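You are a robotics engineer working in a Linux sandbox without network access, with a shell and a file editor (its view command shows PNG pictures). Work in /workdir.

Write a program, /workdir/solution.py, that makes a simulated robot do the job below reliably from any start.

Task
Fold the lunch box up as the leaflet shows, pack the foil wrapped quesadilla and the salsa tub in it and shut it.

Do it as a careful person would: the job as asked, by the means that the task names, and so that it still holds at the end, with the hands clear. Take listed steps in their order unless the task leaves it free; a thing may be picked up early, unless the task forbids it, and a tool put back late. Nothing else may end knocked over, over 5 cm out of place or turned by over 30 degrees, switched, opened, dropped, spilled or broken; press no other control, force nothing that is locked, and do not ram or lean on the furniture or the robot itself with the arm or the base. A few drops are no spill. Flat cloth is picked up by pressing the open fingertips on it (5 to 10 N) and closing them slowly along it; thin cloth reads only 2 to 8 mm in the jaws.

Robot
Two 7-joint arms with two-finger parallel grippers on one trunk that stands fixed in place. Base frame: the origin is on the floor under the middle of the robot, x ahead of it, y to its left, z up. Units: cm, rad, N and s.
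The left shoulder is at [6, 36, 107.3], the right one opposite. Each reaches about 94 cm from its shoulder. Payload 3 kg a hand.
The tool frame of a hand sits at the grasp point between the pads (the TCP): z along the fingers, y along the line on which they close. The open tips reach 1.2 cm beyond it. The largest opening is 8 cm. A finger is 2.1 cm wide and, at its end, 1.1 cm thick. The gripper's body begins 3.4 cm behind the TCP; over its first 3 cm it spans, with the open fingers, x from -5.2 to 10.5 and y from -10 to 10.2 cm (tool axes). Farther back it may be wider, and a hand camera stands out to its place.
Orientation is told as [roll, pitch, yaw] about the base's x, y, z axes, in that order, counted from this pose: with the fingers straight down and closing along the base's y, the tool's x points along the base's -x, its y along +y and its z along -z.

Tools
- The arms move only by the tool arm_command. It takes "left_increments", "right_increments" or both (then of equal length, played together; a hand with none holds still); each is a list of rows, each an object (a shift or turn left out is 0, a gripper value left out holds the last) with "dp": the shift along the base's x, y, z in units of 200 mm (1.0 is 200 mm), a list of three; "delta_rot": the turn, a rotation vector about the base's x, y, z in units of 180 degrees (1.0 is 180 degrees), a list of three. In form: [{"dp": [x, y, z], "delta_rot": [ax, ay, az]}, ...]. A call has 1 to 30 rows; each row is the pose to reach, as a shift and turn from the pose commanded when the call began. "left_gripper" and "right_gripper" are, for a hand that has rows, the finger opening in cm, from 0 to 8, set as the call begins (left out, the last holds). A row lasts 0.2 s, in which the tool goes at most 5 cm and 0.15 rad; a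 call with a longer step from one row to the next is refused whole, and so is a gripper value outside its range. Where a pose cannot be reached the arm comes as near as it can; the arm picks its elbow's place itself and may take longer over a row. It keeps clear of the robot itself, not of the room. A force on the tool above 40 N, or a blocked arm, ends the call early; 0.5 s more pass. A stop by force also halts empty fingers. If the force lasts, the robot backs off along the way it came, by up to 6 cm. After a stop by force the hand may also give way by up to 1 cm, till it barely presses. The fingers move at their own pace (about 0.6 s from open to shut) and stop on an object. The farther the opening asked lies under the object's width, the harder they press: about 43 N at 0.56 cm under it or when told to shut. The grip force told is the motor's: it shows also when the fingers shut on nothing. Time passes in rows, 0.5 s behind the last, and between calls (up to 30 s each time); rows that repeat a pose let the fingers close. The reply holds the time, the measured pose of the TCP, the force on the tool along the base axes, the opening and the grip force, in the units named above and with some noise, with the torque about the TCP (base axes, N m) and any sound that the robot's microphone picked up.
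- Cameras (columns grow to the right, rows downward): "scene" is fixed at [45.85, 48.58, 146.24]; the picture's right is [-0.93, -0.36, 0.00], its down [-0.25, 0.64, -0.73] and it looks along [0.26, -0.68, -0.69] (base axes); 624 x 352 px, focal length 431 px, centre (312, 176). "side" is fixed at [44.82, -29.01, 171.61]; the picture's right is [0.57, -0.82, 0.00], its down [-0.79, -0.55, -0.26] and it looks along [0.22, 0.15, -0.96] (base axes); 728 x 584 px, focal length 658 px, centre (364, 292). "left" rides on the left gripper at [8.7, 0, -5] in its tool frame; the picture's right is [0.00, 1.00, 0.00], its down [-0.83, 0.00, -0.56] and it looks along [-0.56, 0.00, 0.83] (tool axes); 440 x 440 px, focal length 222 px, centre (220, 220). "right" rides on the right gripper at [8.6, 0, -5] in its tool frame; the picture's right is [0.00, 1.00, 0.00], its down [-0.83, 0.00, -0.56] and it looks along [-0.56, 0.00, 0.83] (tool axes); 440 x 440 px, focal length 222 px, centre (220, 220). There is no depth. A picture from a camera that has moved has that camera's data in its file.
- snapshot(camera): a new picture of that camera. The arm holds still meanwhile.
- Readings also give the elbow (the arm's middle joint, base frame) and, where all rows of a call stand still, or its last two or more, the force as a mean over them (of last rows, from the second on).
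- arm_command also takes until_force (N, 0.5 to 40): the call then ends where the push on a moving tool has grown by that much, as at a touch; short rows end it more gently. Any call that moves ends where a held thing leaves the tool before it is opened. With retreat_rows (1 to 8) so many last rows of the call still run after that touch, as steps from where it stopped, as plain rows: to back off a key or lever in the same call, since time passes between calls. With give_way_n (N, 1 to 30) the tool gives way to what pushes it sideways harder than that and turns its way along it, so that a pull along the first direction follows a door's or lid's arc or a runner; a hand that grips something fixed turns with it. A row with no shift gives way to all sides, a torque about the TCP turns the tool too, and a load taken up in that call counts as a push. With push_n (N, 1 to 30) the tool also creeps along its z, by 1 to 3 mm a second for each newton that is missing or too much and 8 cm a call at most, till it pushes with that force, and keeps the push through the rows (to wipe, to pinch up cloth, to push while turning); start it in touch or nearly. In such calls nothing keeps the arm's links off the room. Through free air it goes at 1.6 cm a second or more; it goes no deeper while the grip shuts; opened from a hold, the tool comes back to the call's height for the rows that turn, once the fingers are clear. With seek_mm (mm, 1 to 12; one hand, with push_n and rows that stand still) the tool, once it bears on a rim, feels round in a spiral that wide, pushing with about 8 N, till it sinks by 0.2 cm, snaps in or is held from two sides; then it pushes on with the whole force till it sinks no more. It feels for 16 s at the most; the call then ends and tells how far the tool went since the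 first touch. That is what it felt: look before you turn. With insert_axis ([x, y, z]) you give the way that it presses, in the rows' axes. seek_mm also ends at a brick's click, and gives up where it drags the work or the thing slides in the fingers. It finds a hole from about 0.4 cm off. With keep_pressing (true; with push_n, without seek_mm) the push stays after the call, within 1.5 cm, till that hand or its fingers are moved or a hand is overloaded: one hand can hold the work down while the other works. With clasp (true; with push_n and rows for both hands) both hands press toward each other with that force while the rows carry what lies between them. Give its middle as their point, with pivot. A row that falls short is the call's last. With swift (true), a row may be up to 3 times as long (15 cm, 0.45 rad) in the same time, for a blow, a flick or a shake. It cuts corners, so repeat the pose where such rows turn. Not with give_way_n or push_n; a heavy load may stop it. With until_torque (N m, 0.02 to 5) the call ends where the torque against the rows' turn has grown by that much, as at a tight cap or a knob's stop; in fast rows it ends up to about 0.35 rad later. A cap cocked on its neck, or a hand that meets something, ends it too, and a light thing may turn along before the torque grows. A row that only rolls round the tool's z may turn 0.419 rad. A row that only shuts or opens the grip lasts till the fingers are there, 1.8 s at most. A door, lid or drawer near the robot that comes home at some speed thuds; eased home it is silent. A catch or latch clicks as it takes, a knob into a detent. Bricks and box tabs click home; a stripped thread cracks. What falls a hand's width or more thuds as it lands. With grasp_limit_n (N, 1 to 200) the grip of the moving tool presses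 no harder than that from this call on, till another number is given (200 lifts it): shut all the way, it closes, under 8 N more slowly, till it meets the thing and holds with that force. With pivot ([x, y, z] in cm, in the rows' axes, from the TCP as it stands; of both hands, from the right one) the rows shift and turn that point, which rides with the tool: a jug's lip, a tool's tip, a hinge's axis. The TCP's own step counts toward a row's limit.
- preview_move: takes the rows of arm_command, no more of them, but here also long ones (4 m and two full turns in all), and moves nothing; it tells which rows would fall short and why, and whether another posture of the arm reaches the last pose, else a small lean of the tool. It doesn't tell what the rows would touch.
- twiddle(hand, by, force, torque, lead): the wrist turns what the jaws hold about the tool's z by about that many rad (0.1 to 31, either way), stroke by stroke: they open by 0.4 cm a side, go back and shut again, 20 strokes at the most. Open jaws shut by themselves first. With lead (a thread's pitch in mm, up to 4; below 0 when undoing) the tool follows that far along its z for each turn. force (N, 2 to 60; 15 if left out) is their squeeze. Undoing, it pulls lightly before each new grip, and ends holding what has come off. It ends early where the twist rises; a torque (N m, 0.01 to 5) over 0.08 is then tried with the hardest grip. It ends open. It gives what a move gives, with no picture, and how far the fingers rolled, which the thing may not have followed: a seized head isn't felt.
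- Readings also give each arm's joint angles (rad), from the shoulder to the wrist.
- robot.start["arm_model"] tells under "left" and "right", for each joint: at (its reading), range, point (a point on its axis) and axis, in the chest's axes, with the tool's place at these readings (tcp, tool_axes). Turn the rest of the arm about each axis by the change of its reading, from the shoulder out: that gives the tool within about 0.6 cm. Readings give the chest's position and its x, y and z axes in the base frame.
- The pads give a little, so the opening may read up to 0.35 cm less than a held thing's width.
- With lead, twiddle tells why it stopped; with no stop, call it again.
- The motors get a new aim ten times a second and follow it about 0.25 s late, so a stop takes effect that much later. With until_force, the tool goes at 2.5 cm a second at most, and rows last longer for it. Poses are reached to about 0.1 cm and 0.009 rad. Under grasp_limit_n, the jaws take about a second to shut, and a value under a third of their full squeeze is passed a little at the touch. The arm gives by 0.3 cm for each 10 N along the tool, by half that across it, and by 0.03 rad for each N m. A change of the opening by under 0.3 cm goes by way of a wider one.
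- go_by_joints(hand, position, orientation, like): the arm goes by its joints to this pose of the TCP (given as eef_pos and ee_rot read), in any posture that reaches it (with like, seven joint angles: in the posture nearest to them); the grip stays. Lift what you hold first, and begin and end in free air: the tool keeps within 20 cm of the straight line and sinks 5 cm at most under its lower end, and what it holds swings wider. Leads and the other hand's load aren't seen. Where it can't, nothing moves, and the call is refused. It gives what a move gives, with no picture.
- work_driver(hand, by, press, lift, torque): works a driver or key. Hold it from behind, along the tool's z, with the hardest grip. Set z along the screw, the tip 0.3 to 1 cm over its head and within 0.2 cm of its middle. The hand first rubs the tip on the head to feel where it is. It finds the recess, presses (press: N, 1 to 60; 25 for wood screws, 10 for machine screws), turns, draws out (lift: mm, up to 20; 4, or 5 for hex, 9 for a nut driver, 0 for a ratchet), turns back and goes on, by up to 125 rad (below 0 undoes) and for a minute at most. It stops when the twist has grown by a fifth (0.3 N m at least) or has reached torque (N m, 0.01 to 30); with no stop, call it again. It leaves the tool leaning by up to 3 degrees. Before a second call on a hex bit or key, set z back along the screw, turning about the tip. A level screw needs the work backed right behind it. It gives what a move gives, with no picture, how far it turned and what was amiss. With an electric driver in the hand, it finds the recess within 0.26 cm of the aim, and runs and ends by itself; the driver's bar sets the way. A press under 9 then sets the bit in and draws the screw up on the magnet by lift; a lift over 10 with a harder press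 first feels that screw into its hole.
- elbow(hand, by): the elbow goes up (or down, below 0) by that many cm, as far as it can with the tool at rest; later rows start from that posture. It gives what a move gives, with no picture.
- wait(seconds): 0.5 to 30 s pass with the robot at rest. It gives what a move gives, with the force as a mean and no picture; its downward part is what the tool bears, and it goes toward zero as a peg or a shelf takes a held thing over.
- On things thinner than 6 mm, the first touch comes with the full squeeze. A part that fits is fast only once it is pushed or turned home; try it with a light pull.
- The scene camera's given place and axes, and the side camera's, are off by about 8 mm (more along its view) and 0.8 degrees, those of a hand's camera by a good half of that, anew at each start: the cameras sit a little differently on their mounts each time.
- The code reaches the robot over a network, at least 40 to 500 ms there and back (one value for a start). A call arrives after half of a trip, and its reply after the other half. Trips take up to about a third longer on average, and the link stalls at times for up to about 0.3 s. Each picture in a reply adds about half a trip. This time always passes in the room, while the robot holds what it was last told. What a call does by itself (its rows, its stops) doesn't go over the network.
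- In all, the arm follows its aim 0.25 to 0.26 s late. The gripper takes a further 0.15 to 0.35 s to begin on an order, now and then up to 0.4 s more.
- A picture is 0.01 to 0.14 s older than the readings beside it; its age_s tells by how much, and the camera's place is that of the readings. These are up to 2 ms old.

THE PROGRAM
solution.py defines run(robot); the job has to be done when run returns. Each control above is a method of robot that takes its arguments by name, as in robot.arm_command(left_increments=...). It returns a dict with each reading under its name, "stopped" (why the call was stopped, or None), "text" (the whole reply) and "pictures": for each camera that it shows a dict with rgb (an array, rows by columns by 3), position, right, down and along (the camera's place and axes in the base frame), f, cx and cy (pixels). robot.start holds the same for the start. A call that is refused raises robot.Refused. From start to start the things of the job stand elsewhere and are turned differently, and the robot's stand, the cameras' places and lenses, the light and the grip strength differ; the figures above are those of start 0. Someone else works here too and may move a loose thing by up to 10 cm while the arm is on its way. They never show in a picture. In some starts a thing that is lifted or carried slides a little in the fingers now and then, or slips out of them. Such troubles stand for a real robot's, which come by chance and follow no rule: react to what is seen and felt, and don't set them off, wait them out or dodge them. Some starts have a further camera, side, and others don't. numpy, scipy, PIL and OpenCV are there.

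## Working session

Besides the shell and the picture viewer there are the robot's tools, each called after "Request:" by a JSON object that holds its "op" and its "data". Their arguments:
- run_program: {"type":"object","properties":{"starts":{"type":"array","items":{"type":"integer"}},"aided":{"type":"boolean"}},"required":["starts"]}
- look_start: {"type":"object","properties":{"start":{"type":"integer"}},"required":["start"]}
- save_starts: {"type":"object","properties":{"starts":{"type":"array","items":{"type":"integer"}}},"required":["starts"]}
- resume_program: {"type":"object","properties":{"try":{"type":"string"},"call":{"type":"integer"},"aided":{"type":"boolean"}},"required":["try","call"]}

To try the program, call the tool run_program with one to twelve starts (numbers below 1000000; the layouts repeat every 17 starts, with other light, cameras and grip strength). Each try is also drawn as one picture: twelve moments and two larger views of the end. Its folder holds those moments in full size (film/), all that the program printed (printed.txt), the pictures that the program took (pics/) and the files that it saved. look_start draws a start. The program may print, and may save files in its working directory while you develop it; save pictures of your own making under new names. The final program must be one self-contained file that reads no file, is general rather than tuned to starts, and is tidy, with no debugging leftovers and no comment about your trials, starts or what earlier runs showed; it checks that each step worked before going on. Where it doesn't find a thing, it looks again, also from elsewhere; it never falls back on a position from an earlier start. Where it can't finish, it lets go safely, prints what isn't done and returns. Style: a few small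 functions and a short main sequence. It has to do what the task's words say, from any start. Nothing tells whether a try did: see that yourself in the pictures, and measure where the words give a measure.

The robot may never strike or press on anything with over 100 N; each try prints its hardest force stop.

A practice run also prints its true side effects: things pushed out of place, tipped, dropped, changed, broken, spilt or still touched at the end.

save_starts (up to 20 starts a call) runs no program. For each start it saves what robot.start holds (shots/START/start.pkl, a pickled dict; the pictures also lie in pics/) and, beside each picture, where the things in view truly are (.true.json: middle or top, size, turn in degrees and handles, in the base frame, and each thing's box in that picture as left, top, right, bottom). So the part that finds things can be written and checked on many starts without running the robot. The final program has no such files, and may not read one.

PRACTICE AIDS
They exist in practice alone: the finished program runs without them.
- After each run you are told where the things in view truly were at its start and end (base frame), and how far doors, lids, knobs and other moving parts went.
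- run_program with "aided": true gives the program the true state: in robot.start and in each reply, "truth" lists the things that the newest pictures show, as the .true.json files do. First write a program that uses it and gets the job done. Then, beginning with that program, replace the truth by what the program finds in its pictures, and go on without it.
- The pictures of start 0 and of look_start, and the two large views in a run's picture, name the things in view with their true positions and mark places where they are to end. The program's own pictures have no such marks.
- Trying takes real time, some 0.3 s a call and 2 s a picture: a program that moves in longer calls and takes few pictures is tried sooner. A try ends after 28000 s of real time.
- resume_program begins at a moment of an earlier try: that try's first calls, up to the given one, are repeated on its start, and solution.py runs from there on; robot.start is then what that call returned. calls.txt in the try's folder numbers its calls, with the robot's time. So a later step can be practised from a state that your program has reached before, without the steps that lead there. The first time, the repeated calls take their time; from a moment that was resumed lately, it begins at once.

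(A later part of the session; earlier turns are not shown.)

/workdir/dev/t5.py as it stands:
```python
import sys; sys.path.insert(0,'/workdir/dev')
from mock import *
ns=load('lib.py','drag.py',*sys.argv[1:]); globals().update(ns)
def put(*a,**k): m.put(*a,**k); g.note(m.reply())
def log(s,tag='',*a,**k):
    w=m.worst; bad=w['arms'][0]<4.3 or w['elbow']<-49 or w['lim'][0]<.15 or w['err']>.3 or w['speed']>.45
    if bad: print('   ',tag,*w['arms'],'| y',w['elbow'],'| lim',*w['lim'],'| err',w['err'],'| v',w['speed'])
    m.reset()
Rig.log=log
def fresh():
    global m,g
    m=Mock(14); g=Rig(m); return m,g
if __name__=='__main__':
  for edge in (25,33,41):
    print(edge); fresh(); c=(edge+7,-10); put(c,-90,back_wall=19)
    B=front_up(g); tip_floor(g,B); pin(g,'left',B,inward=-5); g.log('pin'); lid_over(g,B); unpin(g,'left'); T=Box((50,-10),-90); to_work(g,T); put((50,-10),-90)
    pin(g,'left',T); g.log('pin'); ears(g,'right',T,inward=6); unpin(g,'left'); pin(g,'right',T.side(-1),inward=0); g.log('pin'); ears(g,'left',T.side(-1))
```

```bash
cd /workdir; cat dev/s4.py dev/s5.py; for f in e13 e14 e17 e18 e19; do echo "#### $f"; cat dev/$f.py; done
```

```text
H0 = hand(0, -28)
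def flap_edge(B, a, over, v=-3., out=0.):
    return B.pose(np.array([8.33+10.75*cosd(a)+out, v, .15+10.75*sind(a)])+over*H0[:, 2], H0, (-np.sign(H0[0, 0]), 0, 1.2))
def flap_lift(g, h, o, B, inward, grip0):
    def grip(f):
        p, R = grip0; return p+Z*4.3*f, B.R @ rot(-Y, 6*f) @ B.R.T @ R
    g.move(**{o: [grip(0), grip(1)]}, step=1); g.log('lifted', B=B)
    edge = lambda u, z, over: B.pose(np.array([u, -3, z])+over*H0[:, 2], H0, (-np.sign(H0[0, 0]), 0, 1.2))
    fly(g, h, edge(21, 6.3, -2), inward, 3, 0); g.move(**{h: [edge(21, 6.3, 3.5), edge(19.7, 6.3, 3.5)]}, step=2)
    F = np.linspace(0, 1, 8)
    g.move(**{h: [edge(19.5-2.9*f**1.5, 6.3+.8*f, 3.3) for f in F], o: [grip(1-f) for f in F]}, step=.7); g.log('level', B=B)
    g.move(**{h: [flap_edge(B, a, np.interp(a, (40, 70), (3.3, 2))) for a in range(45, 71, 5)]}, step=1.5); g.log('flap 70', B=B)
def flap_free(g, h, B):
    g.move(**{h: [flap_edge(B, a, 2.5) for a in range(60, 29, -10)]+[flap_edge(B, 28, 2.5, out=2), flap_edge(B, 28, -5, out=2)]}, step=2); g.log('flap free', B=B)
def flap_again(g, h, B, inward):
    fly(g, h, flap_edge(B, 28, -2, out=2.5), inward, 4, 0)
    g.move(**{h: [flap_edge(B, 28, 2.8, out=2.5)]+[flap_edge(B, a, np.interp(a, (40, 70), (2.8, 2))) for a in range(30, 71, 5)]}, step=1.5); g.log('flap 70', B=B)
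def flap_stand(g, h, B):
    out = lambda a: (np.array([8.33+9*cosd(a)+.15*sind(a), -1.5, .15+9*sind(a)-.15*cosd(a)]), np.array([sind(a), 0, -cosd(a)]))
    H = lambda f: hand(-90*f, -28*(1-f), 20*f); F = np.linspace(0, 1, 13)
    g.move(**{h: [against(B, *out(72+16*f), H(f)) for f in F]}); g.log('flap 88', B=B)
def presser(B, u, v, z): return B.pose((u, v, z), hand(180, 70), (-1.05, 0, 1.2))
def press_ears(g, h, B, inward=0):
    fly(g, h, presser(B, 9.5, 2.3, 9), inward, 4, 1); exact(g, h, presser(B, 8.1, 2.3, 5.4), step=2); g.log('above', B=B)
    g.move(**{h: [g.cmd[h]]*5}, push_n=4, insert_axis=DN); g.log('touch', B=B)
    z = g.cmd[h][0][2]-presser(B, 8.1, 0, 0)[0][2]
    g.move(**{h: [presser(B, 8.1-.3*f, 2.3*(1-f), z-.5*f-.7*f*f) for f in np.linspace(0, 1, 21)[1:]]}, push_n=5, insert_axis=DN); g.log('arc', B=B)
    g.move(**{h: [g.cmd[h]]*5}, push_n=16, insert_axis=DN, keep_pressing=True); g.log('pressed', B=B)
def hand_to(g, h, o, P, inward):
    fly(g, h, P(-1), inward, 3, 2.5); exact(g, h, P(2.2), step=2); g.move(**{h: [P(2.2)]*2}, grip=0); g.log('both')
    let_go(g, o)
def flap_face(B, a, r=9., v=-3.): return np.array([8.33+r*cosd(a)+.15*sind(a), v, .15+r*sind(a)-.15*cosd(a)]), np.array([sind(a), 0, -cosd(a)])
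def flap_over(g, h, B, top=108):
    at = lambda a: against(B, *flap_face(B, a), H0)
    g.move(**{h: [at(a) for a in range(72, top+1, 6)]}, step=1.5); g.log('flap top', B=B)
    p, R = flap_edge(B, 42, 2, out=1.5)
    g.move(**{h: [at(a) for a in range(100, 69, -10)]+[flap_edge(B, a, 2) for a in (60, 50)]+[(p, R), (p-R[:, 2]*7, R)]}, step=2); g.log('flap free', B=B)
def clamp(B, u, v, z, G=6.2):
    H = hand(180, 75); return B.pose((u, v, z), H, (-1.05, np.sign(H[1, 1])*G/2, 1.2))
def clamp_walls(g, h, B, inward):
    fly(g, h, clamp(B, 14, 11, 7.5), inward, 4, 6.2)
    g.move(**{h: [clamp(B, 8, 11, 5.9), clamp(B, 8, 6.2, 5.9)]}, step=1.5); g.log('forward', B=B)
    exact(g, h, clamp(B, 7.5, 5.45, 4.9), step=.6); g.log('above', B=B)
    g.move(**{h: [g.cmd[h]]*8}, push_n=15, insert_axis=DN, keep_pressing=True); g.log('pressed', B=B)
def flap_up(g, h, B, inward):
    H = lambda a: hand(270, 0, np.interp(a, (35, 70), (32, 20)))
    edge = lambda a, out=0: B.pose(np.array([8.33+10.75*cosd(a)+out, -1.5, .15+10.75*sind(a)-2]), H(a), (0, 1.9*np.sign(-H(a)[0, 1]), 1.2))
    fly(g, h, edge(32, 2), inward, 6, 0)
    g.move(**{h: [edge(a) for a in range(32, 73, 8)]+[against(B, *flap_face(B, a, v=-1.5), H(a)) for a in (80, 88)]}, step=1.5); g.log('flap 88', B=B)
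def finger_on(B, q, n, H, gap, at=0., reach=1.5):
    """the inner finger bears on the plane through q from the n side; at: how far from its tip it is level with q"""
    k = -np.sign(H[0, 1]); P = lambda y, d: np.array([0, k*(gap/2+y*(1.1+.41*d)), 1.2-d]); T = P(1, at) if at else P(.5, 0)
    V = (np.array([P(0, 0), P(1, 0), P(1, at or reach)])-T) @ H.T
    return B.pose(q+n*(-V @ n).max(), H, T)
def roll_path(B, G=5., v=-1.):
    up = [finger_on(B, *flap_face(B, a, 10.75, v), hand(270, 0, np.interp(a, (30, 88), (25, 20))), G, 1.6) for a in (*range(30, 86, 8), 90)]
    def over(b):
        w = min(.75*b, 70); c = np.array([8.33-.7*sind(w), v, 5.24+.7*cosd(w)]); n = np.array([cosd(b), 0, sind(b)])
        return finger_on(B, c+np.interp(b, (90, 145), (3.5, 3.4))*np.array([-sind(b), 0, cosd(b)])+.15*n, n, hand(270, 0, np.interp(b, (40, 100), (20, 2))), G)
    return up, over
def roll_over(g, h, B, inward):
    up, over = roll_path(B); p, R = up[0]
    fly(g, h, (p+B.R @ [1.5, 0, 0], R), inward, 6, 5)
    g.move(**{h: up}, step=1.5); g.log('flap 90', B=B)
    for top in (50, 90, 120, 140):
        g.move(**{h: [over(b) for b in range({50: 10, 90: 60, 120: 100, 140: 130}[top], top+1, 10)]}, step=1); g.log(f'b {top}', B=B)
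    at = lambda u, z: B.pose((u, -1, z), hand(270, 0, 1))
    g.move(**{h: at(8, 1.9)}, step=.5); g.log('centred', B=B)
    for gap in (3.8, 2.8, 2, 1.4):
        g.move(**{h: [at(8, 1.9)]*2}, grip=gap); g.log(f'gap {gap}', B=B); say([l for l in g.r['text'].split('\n') if 'ound' in l or 'lick' in l])
    g.move(**{h: [at(8, 1.9)]*3}, grip=0); g.log('shut', B=B); say(g.r['text'][-400:])
    g.move(**{h: [at(8, 1.9)]*3}, grip=3); g.log('open', B=B)
#### e13
def run(robot):
    g = Rig(robot)
    try:
        place(g, Box((32.2, -9), -90)); g.log('placed')
        B = front_up(g); tip_floor(g, B)
        B = truebox(g); pin(g, 'left', B, inward=-5); g.log('pinned', B=B)
        lid_over(g, B); unpin(g, 'left'); T = Box((50, -10), -90); to_work(g, T)
        B = truebox(g); pin(g, 'left', B); g.log('pinned', B=B); ears(g, 'right', B, inward=6); unpin(g, 'left'); g.log('ears')
    except Halt: say([l for l in g.r['text'].split('\n') if 'lean' in l])
#### e14
def run(robot):
    g = Rig(robot)
    try:
        unpin(g, 'left'); B = Box((50, -10), -90); to_work(g, B); M = B.side(-1)
        front_ear(g, 'right', B, 2); back_ear(g, 'right', B)
        hand_over(g, 'right', 'left', M, -1)
        front_ear(g, 'left', M, -10); back_ear(g, 'left', M); g.log('ears done')
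        side_up(g, 'left', 'right', M, -10); roll_over(g, 'left', M)
    except Halt: say([l for l in g.r['text'].split('\n') if 'lean' in l])
#### e17
def run(robot):
    g = Rig(robot)
    try:
        g.log('start'); B = Box((50, -10), -90); M = B.side(-1)
        flap_lift(g, 'right', 'left', B, 2, grip_at(B, 78)); g.move(left=grip_at(B, 72), turn=.07)
        flap_over(g, 'right', B); g.move(left=grip_at(B, 80), turn=.07)
        W = lambda a, d=2.2: wall_grip(M, -3.6, a, depth=d, lean=-2)
        hand_to(g, 'right', 'left', lambda d: W(80, d), -1)
        front_ear(g, 'left', M, -10); back_ear(g, 'left', M)
        g.move(right=W(90), turn=.05); g.log('ears done', B=M)
        clamp_walls(g, 'left', M, -4); let_go(g, 'right'); g.log('let go', B=B); B = truebox(g)
        flap_up(g, 'right', B, 2); roll_over(g, 'right', B)
    except Halt: say([l for l in g.r['text'].split('\n') if 'lean' in l])
#### e18
def run(robot):
    g = Rig(robot)
    try:
        g.log('start'); B = truebox(g); roll_over(g, 'right', B, 2)
    except Halt: say([l for l in g.r['text'].split('\n') if 'lean' in l])
#### e19
def snd(g, tag):
    s = [l for l in g.r['text'].split('\n') if not l.startswith(('left', 'right', 'time_s', 'chest', 'stops so'))]
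    t = g.truth; B = truebox(g)
    say(tag, B.local(g.meas('right')[0]), B.R.T @ g.force('right'), 'L', g.force('left')[2], 'g', g.r['right_finger_gap'], 'gf', g.r['right_grasp_force'], [t['lunch box '+n]['now'] for n in ('right outer wall', 'right wall top', 'right inner wall', 'front wall', 'back wall')], ' '.join(s)[:200])
def run(robot):
    g = Rig(robot)
    try:
        B = truebox(g)
        g.move(right=[g.cmd['right']]*2, grip=1.4); sync(g, 'right'); sync(g, 'left')
        g.move(left=[g.cmd['left']]*3, grip=5.8, push_n=3, insert_axis=DN); snd(g, 'closer')
        for top in (90.5, 89, 86):
            g.move(right=[g.cmd['right']]*2, grip=1.4); sync(g, 'right')
            shift(g, 'right', Z*1); exact(g, 'right', truebox(g).pose((8, -1, 1.15), hand(270, 0, 0)), step=.3)
            for i in range(8):
                if g.truth['lunch box front wall']['now'] < top: break
                shift(g, 'left', Z*.1, step=.1); snd(g, 'clamp up')
            g.move(right=[g.cmd['right']]*3, grip=.85); snd(g, 'pinch')
            g.move(right=[g.cmd['right']]*12, push_n=28); snd(g, 'push')
        g.move(right=[g.cmd['right']]*3, grip=3); snd(g, 'open')
    except Halt: say([l for l in g.r['text'].split('\n') if 'lean' in l])
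```

```bash
cd /workdir; cat dev/model.py; cat dev/t14.py; cat dev/mock.py; cat mk.sh lg.sh
```

```text
import numpy as np, cv2, itertools
from scipy.spatial import ConvexHull
from scipy.spatial.transform import Rotation as Rot
np.set_printoptions(precision=2, suppress=True, linewidth=200)
DOWN = np.diag([-1., 1., -1.]); X, Y, Z = np.eye(3)
def rot(axis, deg):
    a = np.asarray(axis, float); return Rot.from_rotvec(a/np.linalg.norm(a)*np.radians(deg)).as_matrix()
def hand(cam, lean=0., roll=0.): return rot(Z, cam+180) @ rot(Y, lean) @ rot(X, roll) @ DOWN
class Hull:
    def __init__(s, name, P, raw=None):
        s.name = name
        if raw: s.V, s.E, s.S, s.edges = raw; return
        P = np.asarray(P, float); h = ConvexHull(P); s.V = P
        s.E = np.unique(h.equations.round(5), axis=0)
        ed = {}
        for t, eq in zip(h.simplices, h.equations):
            for a, b in itertools.combinations(sorted(t), 2): ed.setdefault((a, b), []).append(eq[:3])
        s.edges = [k for k, n in ed.items() if n[0] @ n[1] < 0.9999]
        s.S = np.vstack([np.linspace(P[a], P[b], int(np.linalg.norm(P[a]-P[b])/0.25)+2) for a, b in s.edges])
    def at(s, p, R):
        n = s.E[:, :3] @ R.T
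        return Hull(s.name, None, (s.V @ R.T+p, np.c_[n, s.E[:, 3]-n @ p], s.S @ R.T+p, s.edges))
    def sd(s, P): return (P @ s.E[:, :3].T+s.E[:, 3]).max(1)
def dist(a, b):
    if (np.maximum(a.V.min(0)-b.V.max(0), b.V.min(0)-a.V.max(0))).max() > 4: return 4.
    return min(a.sd(b.S).min(), b.sd(a.S).min())
def cub(x, y, z): return list(itertools.product(x, y, z))
def cyl(r, z0, z1, n=12): return [(r*np.cos(a), r*np.sin(a), z) for a in np.arange(n)*2*np.pi/n for z in (z0, z1)]
FING = [Hull('f+' if k > 0 else 'f-', cub((-1., 1.), (0, k*1.1), (1.2,))+cub((-1.05, 1.05), (0, k*2.5), (-2.2, -3.4))) for k in (1, -1)]
cam = np.array(cub((-1.3, 1.3), (-1.4, 1.4), (-2.8, 0))) @ rot(Y, -34).T+[8.7, 0, -5]
BODY = [Hull('body', cub((-2, 2), (-9.6, 9.6), (-3.4,))+cub((-2.2, 2.2), (-10.2, 10.2), (-4.5, -10.9))+cub((-3.1, 3.1), (-2, 2), (-9.5, -11))),
        Hull('bbox', cub((-5.2, -2.8), (-1.8, 1.8), (-4.3, -8.2))), Hull('cam', cam),
        Hull('stalk', cub((3,), (-.5, .5), (-9, -10))+cub((9,), (-.5, .5), (-6.7, -7.7))), Hull('l7', cyl(4.5, -11, -27))]
def hand_hulls(p, R, gap=0):
    return [FING[0].at(p+R[:, 1]*gap/2, R), FING[1].at(p-R[:, 1]*gap/2, R)]+[h.at(p, R) for h in BODY]
def at_tip(q, R, T=(0, 0, 1.2), gap=0): return hand_hulls(np.asarray(q, float)-R @ np.asarray(T, float), R, gap)
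def slab(name, poly): return Hull(name, [(u, v, w) for u, v in poly for w in (0, .3)])
def rect(u0, u1, v0, v1): return [(u0, v0), (u1, v0), (u1, v1), (u0, v1)]
HZ = 0.15
PAN = {'floor': (None, None, None, rect(-8.2, 8.2, -5.15, 5.15)),
       'FW': ('floor', (0, -5.27), -X, rect(-7.9, 7.9, -10.2, -5.4)), 'BW': ('floor', (0, 5.27), X, rect(-7.9, 7.9, 5.4, 10.2)),
       'LID': ('BW', (0, 10.31), X, rect(-7.1, 7.1, 10.45, 20.35)),
       'TF': ('LID', (0, 20.48), X, [(-6.7, 20.6), (6.7, 20.6), (6.7, 23), (6, 24.3), (4.6, 24.95), (-4.6, 24.95), (-6, 24.3), (-6.7, 23)])}
for S, k in (('L', -1), ('R', 1)):
    m = lambda P: [(k*u, v) for u, v in P]; ax = -k*Y
    ear = [(8.15, 5.55), (12.5, 5.55), (12.87, 5.95), (12.87, 8.55), (10.4, 10.05), (8.15, 10.2)]
    PAN[S+'OW'] = ('floor', (k*8.33, 0), ax, m(rect(8.45, 13.3, -5.4, 5.4)))
    PAN[S+'WT'] = (S+'OW', (k*13.42, 0), ax, m(rect(13.45, 14.1, -5.05, 5.05)))
    PAN[S+'IW'] = (S+'WT', (k*14.12, 0), ax, m([(14.25, -5.05), (19.06, -4.7), (19.06, 4.7), (14.25, 5.05)]))
    PAN[S+'FE'] = ('FW', (k*8., 0), ax, m([(u, -v) for u, v in ear])); PAN[S+'BE'] = ('BW', (k*8., 0), ax, m(ear))
    PAN[S+'LW'] = ('LID', (k*7.2, 0), ax, m([(7.35, 10.6), (8.6, 11), (10, 12.7), (11.35, 15), (11.35, 18.5), (7.35, 19.8)]))
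SL = {n: slab(n, p[3]) for n, p in PAN.items()}
def frames(ang):
    F = {}
    for n, (par, piv, ax, _) in PAN.items():
        if par is None: F[n] = (np.zeros(3), np.eye(3)); continue
        c = np.array([*piv, HZ]); R = rot(ax, ang.get(n, 0)); p0, R0 = F[par]
        F[n] = (p0+R0 @ (c-R @ c), R0 @ R)
    return F
def card(**ang): return [SL[n].at(*f) for n, f in frames(ang).items()]
def on(n, u, v, w=0., **ang):
    p, R = frames(ang)[n]; return p+R @ np.array([u, v, w])
def clear(A, B, lim=0.6, skip=()):
    return {f'{a.name}/{b.name}': round(float(d), 2) for a in A for b in B if a.name != b.name+'x' and (a.name, b.name) not in skip and (d := dist(a, b)) < lim}
def low(A, lim=0.6): return {h.name: round(float(h.V[:, 2].min()), 2) for h in A if h.V[:, 2].min() < lim}
def draw(groups, name='/tmp/m.png', views=((0, 0), (90, 0), (0, 90)), s=11, c=(0, 2, 8), size=480):
    ims = []
    for az, el in views:
        Rv = (rot(Z, az) @ rot(X, -el)).T; im = np.full((size, size, 3), 255, np.uint8)
        pr = lambda P: np.stack([size/2+s*((P-c) @ Rv.T)[..., 0], size/2-s*((P-c) @ Rv.T)[..., 2]], -1).round().astype(int)
        for G, col in zip(groups, [(0, 0, 0), (0, 0, 220), (220, 0, 0), (0, 150, 0)]):
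            for h in G:
                q = pr(h.V)
                for a, b in h.edges: cv2.line(im, tuple(map(int, q[a])), tuple(map(int, q[b])), col, 1, cv2.LINE_AA)
        ims.append(im)
    if name: cv2.imwrite(name, np.hstack(ims))
    return np.hstack(ims)
import sys; sys.path.insert(0,'/workdir/dev')
from t5 import *
import model as md
B=Box((0,0),0,0)
LOCK=dict(LOW=90,LWT=90,LIW=90,LFE=90,LBE=90)
HOLD={a:md.hand_hulls(*wall_grip(B,-4.4,a,depth=1.9,lean=-25),.3) for a in (82,87)}
for H in HOLD.values():
    for h in H: h.name='H'+h.name
def padon(B, q, n, H, gap):
    k = np.sign(H[:, 1] @ n); V = np.array([(x, -k*y*(1.1+.41*d), -d) for x in (-1, 1) for y in ((0,) if gap else (-1, 1)) for d in (0, 1.5)]) @ H.T
    return B.pose(q+n*(-V @ n).max(), H, (0, k*gap/2, 1.2))
def obst(bw,e):
    fw=87 if bw>85 else 82
    C=md.card(FW=fw,BW=bw,RBE=max(e,0),RFE=80,**(LOCK if bw>85 else {}))
    return [c for c in C if bw>85 or c.name[0]!='L' or c.name=='LID']+HOLD[fw]
def ev(e,G,az,lean,roll,r,z,bws=(62,75,88),lim=1.5):
    out={}
    for bw in bws:
        H=hand(az,lean,roll); p,R=padon(B,*ear_at(1,bw,e,r,z),H,G); A=md.hand_hulls(p,R,G)
        d=md.clear(A,obst(bw,e),lim,skip=[('f+','RBE'),('f-','RBE')])
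        if e>150: d={k:v for k,v in d.items() if k not in ('f+/BW','f-/BW')}
        d.update({k+'/tab':round(v-.3,2) for k,v in md.low(A,lim+.3).items()})
        for k,v in d.items():
            if v<out.get(k,(9,))[0]: out[k]=(v,bw)
    return sorted(out.items(),key=lambda x:x[1])[:4]
if __name__=='__main__':
  import itertools
  for e,G,r,z,AZ,LE,RO in ((-18,4.5,4.2,2.8,(10,0,-10),(-28,-33),(4,9,14)),(0,4.5,4.1,2.8,(10,0,-10),(-28,-33),(4,9,14)),(30,4.5,3.8,2.7,(-20,-30,-40),(-25,-30),(5,10,15)),(60,4.5,3.6,2.7,(-45,-60,-75),(-25,-30),(8,15)),(100,4.5,3.6,2.8,(-75,-85,-95),(-20,-28),(10,15,20)),
     (30,0,3.6,2.8,(-75,-90,-100),(-25,-32),(15,22,28)),(130,0,3.4,3,(-90,-100),(-28,-34),(22,28)),(168,0,3.3,3.2,(-95,-100,-105),(-30,-34),(22,28))):
    res=[(ev(e,G,a,l,ro,r,z,(62,75,88) if e<160 else (62,88,)),a,l,ro) for a,l,ro in itertools.product(AZ,LE,RO)]
    res.sort(key=lambda x:-(x[0][0][1][0] if x[0] else 9))
    for x in res[:3]: print(e,G,x[1:],x[0])
"""kinematic stand-in for the robot: postures, joint limits, elbow, arm-arm distance"""
import pickle, numpy as np
from scipy.spatial.transform import Rotation as Rot
DOWN = np.diag([-1., 1., -1.])
def rv(a, t):
    K = np.array([[0, -a[2], a[1]], [a[2], 0, -a[0]], [-a[1], a[0], 0]]); return np.eye(3)+np.sin(t)*K+(1-np.cos(t))*K @ K
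class Mock:
    class Refused(Exception): pass
    def __init__(s, st=14):
        S = pickle.load(open(f'/workdir/shots/{st}/start.pkl', 'rb')); s.S = S; s.M = S['arm_model']; s.CH = np.array(S['chest position'])
        s.q = {h: np.array(S[h+'_joint angles']) for h in ('left', 'right')}; s.gap = dict(left=8, right=8)
        s.A = {h: (np.array(m['axis'])/np.linalg.norm(m['axis'], axis=1)[:, None], np.array(m['point'])) for h, m in s.M.items() if h in s.q}
        s.cmd = {h: s.fk(h, s.q[h])[:2] for h in s.q}; s.t = 0; s.truth = []; s.reset(); s.start = {**S, **s.reply()}; s.hook = None
    def reset(s): s.worst = dict(arms=(99,), elbow=99, lim=(9,), err=0, speed=0)
    def fk(s, h, q):
        m = s.M[h]; R = np.eye(3); t = np.zeros(3); a = []; p = []
        for ax, pt, d in zip(*s.A[h], q-m['at']):
            a.append(R @ ax); p.append(R @ pt+t); r = rv(ax, d); t = t+R @ (pt-r @ pt); R = R @ r
        P = R @ m['tcp']+t; a = np.array(a); p = np.array(p)
        return P+s.CH, Rot.from_matrix(R @ np.array(m['tool_axes']).T).as_matrix(), np.c_[np.cross(a, P-p), a*20].T, a, p+s.CH
    def solve(s, h, q, P, R, like=None, n=5):
        rg = np.array(s.M[h]['range']); q = q.copy()
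        for i in range(n):
            p, r, J = s.fk(h, q)[:3]; e = np.r_[P-p, 20*Rot.from_matrix(R @ r.T).as_rotvec()]
            if like is None and np.abs(e).max() < .02: break
            for k in range(2):
                Ji = J.T @ np.linalg.inv(J @ J.T+np.eye(6)*.05); d = Ji @ e
                if like is not None and i < n-10: d += (np.eye(7)-Ji @ J) @ (like-q)*.3
                d *= min(1, .25/max(1e-9, np.abs(d).max())); bad = (q+d < rg[:, 0]) | (q+d > rg[:, 1])
                if not bad.any(): break
                J = J*~bad
            q = np.clip(q+d, rg[:, 0], rg[:, 1])
        return q, np.linalg.norm(e)
    def balls(s, h, q):
        P, R, _, a, p = s.fk(h, q); E, W = p[3], p[4]; f = a[4]*np.sign(a[4] @ (W-E)); a6 = a[5]; z = R[:, 2]; out = []
        def cap(n, u, v, r): out.extend((n, c, r) for c in np.linspace(u, v, int(np.linalg.norm(u-v)/2.5)+2))
        cap('elbow', E-6*a[3], E+6*a[3], 6); cap('fore', W-34*f, W-21*f, 6); cap('fork', W-20*f+6*a6, W+8*a6, 4.8); cap('l6', W-2*a6, W+5*a6, 5.2)
        cap('l7', P-25*z, P-13*z, 5); cap('hand', P-7*z-8*R[:, 1], P-7*z+8*R[:, 1], 4); cap('cam', P-7*z+9*R[:, 0], P-8*z, 1.8)
        return [o[0] for o in out], np.array([o[1] for o in out]), np.array([o[2] for o in out])
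    def apart(s, q=None):
        q = q or s.q; (n, c, r), (m, d, t) = [s.balls(h, q[h]) for h in ('left', 'right')]
        D = np.linalg.norm(c[:, None]-d, axis=2)-r[:, None]-t
        H = np.isin(n, ('hand', 'cam'))[:, None] & np.isin(m, ('hand', 'cam')); D = D+H*30
        i, j = np.unravel_index(D.argmin(), D.shape); return round(D[i, j], 1), n[i], m[j]
    def check(s):
        w = s.worst; w['arms'] = min(w['arms'], s.apart()); n, c, r = s.balls('right', s.q['right']); w['elbow'] = min(w['elbow'], round((c[:, 1]-r).min(), 1))
        for h, q in s.q.items():
            rg = np.array(s.M[h]['range']); d = np.minimum(q-rg[:, 0], rg[:, 1]-q); w['lim'] = min(w['lim'], (round(d.min(), 2), h[0], int(d.argmin())+1))
        if s.hook: s.hook(s)
    def reply(s):
        r = dict(stopped=None, text='', time_s=s.t, truth=s.truth, pictures={})
        for h, q in s.q.items():
            p, R = s.cmd[h]
            r.update({h+'_eef_pos': p, h+'_ee_rot': Rot.from_matrix(R @ DOWN).as_euler('xyz'), h+'_contact_force': np.zeros(3), h+'_finger_gap': s.gap[h], h+'_joint angles': q, h+'_grasp_force': 0, h+'_elbow': s.fk(h, q)[4][3], h+'_wrist_torque': np.zeros(3)})
        return r
    def arm_command(s, **a):
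        hs = [h for h in s.q if h+'_increments' in a]; c0 = dict(s.cmd)
        for h in hs: s.gap[h] = a.get(h+'_gripper', s.gap[h])
        for i in range(len(a[hs[0]+'_increments'])):
            for h in hs:
                row = a[h+'_increments'][i]; s.cmd[h] = (c0[h][0]+20*np.array(row.get('dp', [0]*3)), Rot.from_rotvec(np.pi*np.array(row.get('delta_rot', [0]*3))).as_matrix() @ c0[h][1])
                q, e = s.solve(h, s.q[h], *s.cmd[h], n=8); s.worst['speed'] = max(s.worst['speed'], round(np.abs(q-s.q[h]).max(), 2)); s.q[h] = q; s.worst['err'] = max(s.worst['err'], round(e, 1))
            s.t += .2; s.check()
        s.t += .6; return s.reply()
    def go_by_joints(s, hand, position, orientation, like):
        s.cmd[hand] = (np.array(position), Rot.from_euler('xyz', orientation).as_matrix() @ DOWN); q0 = s.q[hand]
        q, e = s.solve(hand, np.array(like), *s.cmd[hand], like=np.array(like), n=80); s.worst['err'] = max(s.worst['err'], round(e, 1)); keep = s.cmd[hand]
        for f in np.linspace(0, 1, 9)[1:]: s.q[hand] = q0+(q-q0)*f; s.cmd[hand] = s.fk(hand, s.q[hand])[:2]; s.check()
        s.cmd[hand] = keep; s.t += 2; return s.reply()
    def preview_move(s, **a): return s.reply()
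    def put(s, c, yaw, **ang):
        s.truth = [dict(name='lunch box', centre=list(c), yaw=yaw, tilt=0)]+[dict(name='lunch box '+k.replace('_', ' '), now=v) for k, v in ang.items()]
def load(*files):
    ns = {}; exec('\n'.join(open('/workdir/dev/'+f).read() for f in files).replace("open('log.txt', 'w')", "open('/tmp/log.txt', 'w')"), ns); return ns
#!/bin/bash
cd /workdir; cat dev/lib.py "$@" > solution.py; python3 -m py_compile solution.py
#!/bin/bash
cd /workdir; d=$(ls -d runs/* | tail -${1:-1}); for x in $d; do echo $x; cat $x/log.txt; done
```

```bash
cd /workdir; ls runs | tail -5; ls runs/073_start14 runs/073_start14/film; tail -30 runs/073_start14/calls.txt | cut -c1-150; cat dev/common.py
```

```text
069_start14
070_start14
071_start14
072_start14
073_start14
runs/073_start14:
calls.txt
film
film.png
log.txt
printed.txt
solution.py

runs/073_start14/film:
00_256s.png
01_256s.png
02_272s.png
03_272s.png
04_272s.png
05_272s.png
06_286s.png
07_286s.png
08_286s.png
09_286s.png
10_301s.png
11_301s.png
138 259.6 s arm_command
139 261.2 s arm_command
140 262.3 s arm_command
141 263.2 s arm_command
142 265.2 s arm_command
143 266.1 s arm_command
144 267.0 s arm_command
145 268.6 s arm_command
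146 271.7 s arm_command
147 273.9 s arm_command
148 274.7 s arm_command
149 275.9 s arm_command
150 276.8 s arm_command
151 278.5 s arm_command
152 281.6 s arm_command
153 284.0 s arm_command
154 284.8 s arm_command
155 286.1 s arm_command
156 287.0 s arm_command
157 287.8 s arm_command
158 288.7 s arm_command
159 289.5 s arm_command
160 290.4 s arm_command
161 291.2 s arm_command
162 292.1 s arm_command
163 293.0 s arm_command
164 293.8 s arm_command
165 295.5 s arm_command
166 298.5 s arm_command
167 301.0 s arm_command
import pickle,json,glob,numpy as np,cv2
from PIL import Image
def load(i): return pickle.load(open(f'/workdir/shots/{i}/start.pkl','rb'))
def truth(i):
    d={}
    for f in glob.glob(f'/workdir/shots/{i}/pics/*.true.json'):
        for t in json.load(open(f))['things']: d[t['name']]=t
    return d
def proj(p,P):
    d=np.asarray(P,float)-p['position']
    z=d@p['along']
    return np.stack([p['cx']+p['f']*(d@p['right'])/z,p['cy']+p['f']*(d@p['down'])/z],-1)
def ortho(p,x0,x1,y0,y1,s,z=74.0):
    # image: up = +x, left = +y
    xs=np.arange(x1,x0,-1/s); ys=np.arange(y1,y0,-1/s)
    X,Y=np.meshgrid(xs,ys,indexing='ij')
    uv=proj(p,np.stack([X,Y,np.full_like(X,z)],-1)).astype(np.float32)
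    return cv2.remap(p['rgb'],uv[...,0]-.5,uv[...,1]-.5,cv2.INTER_LINEAR)
```

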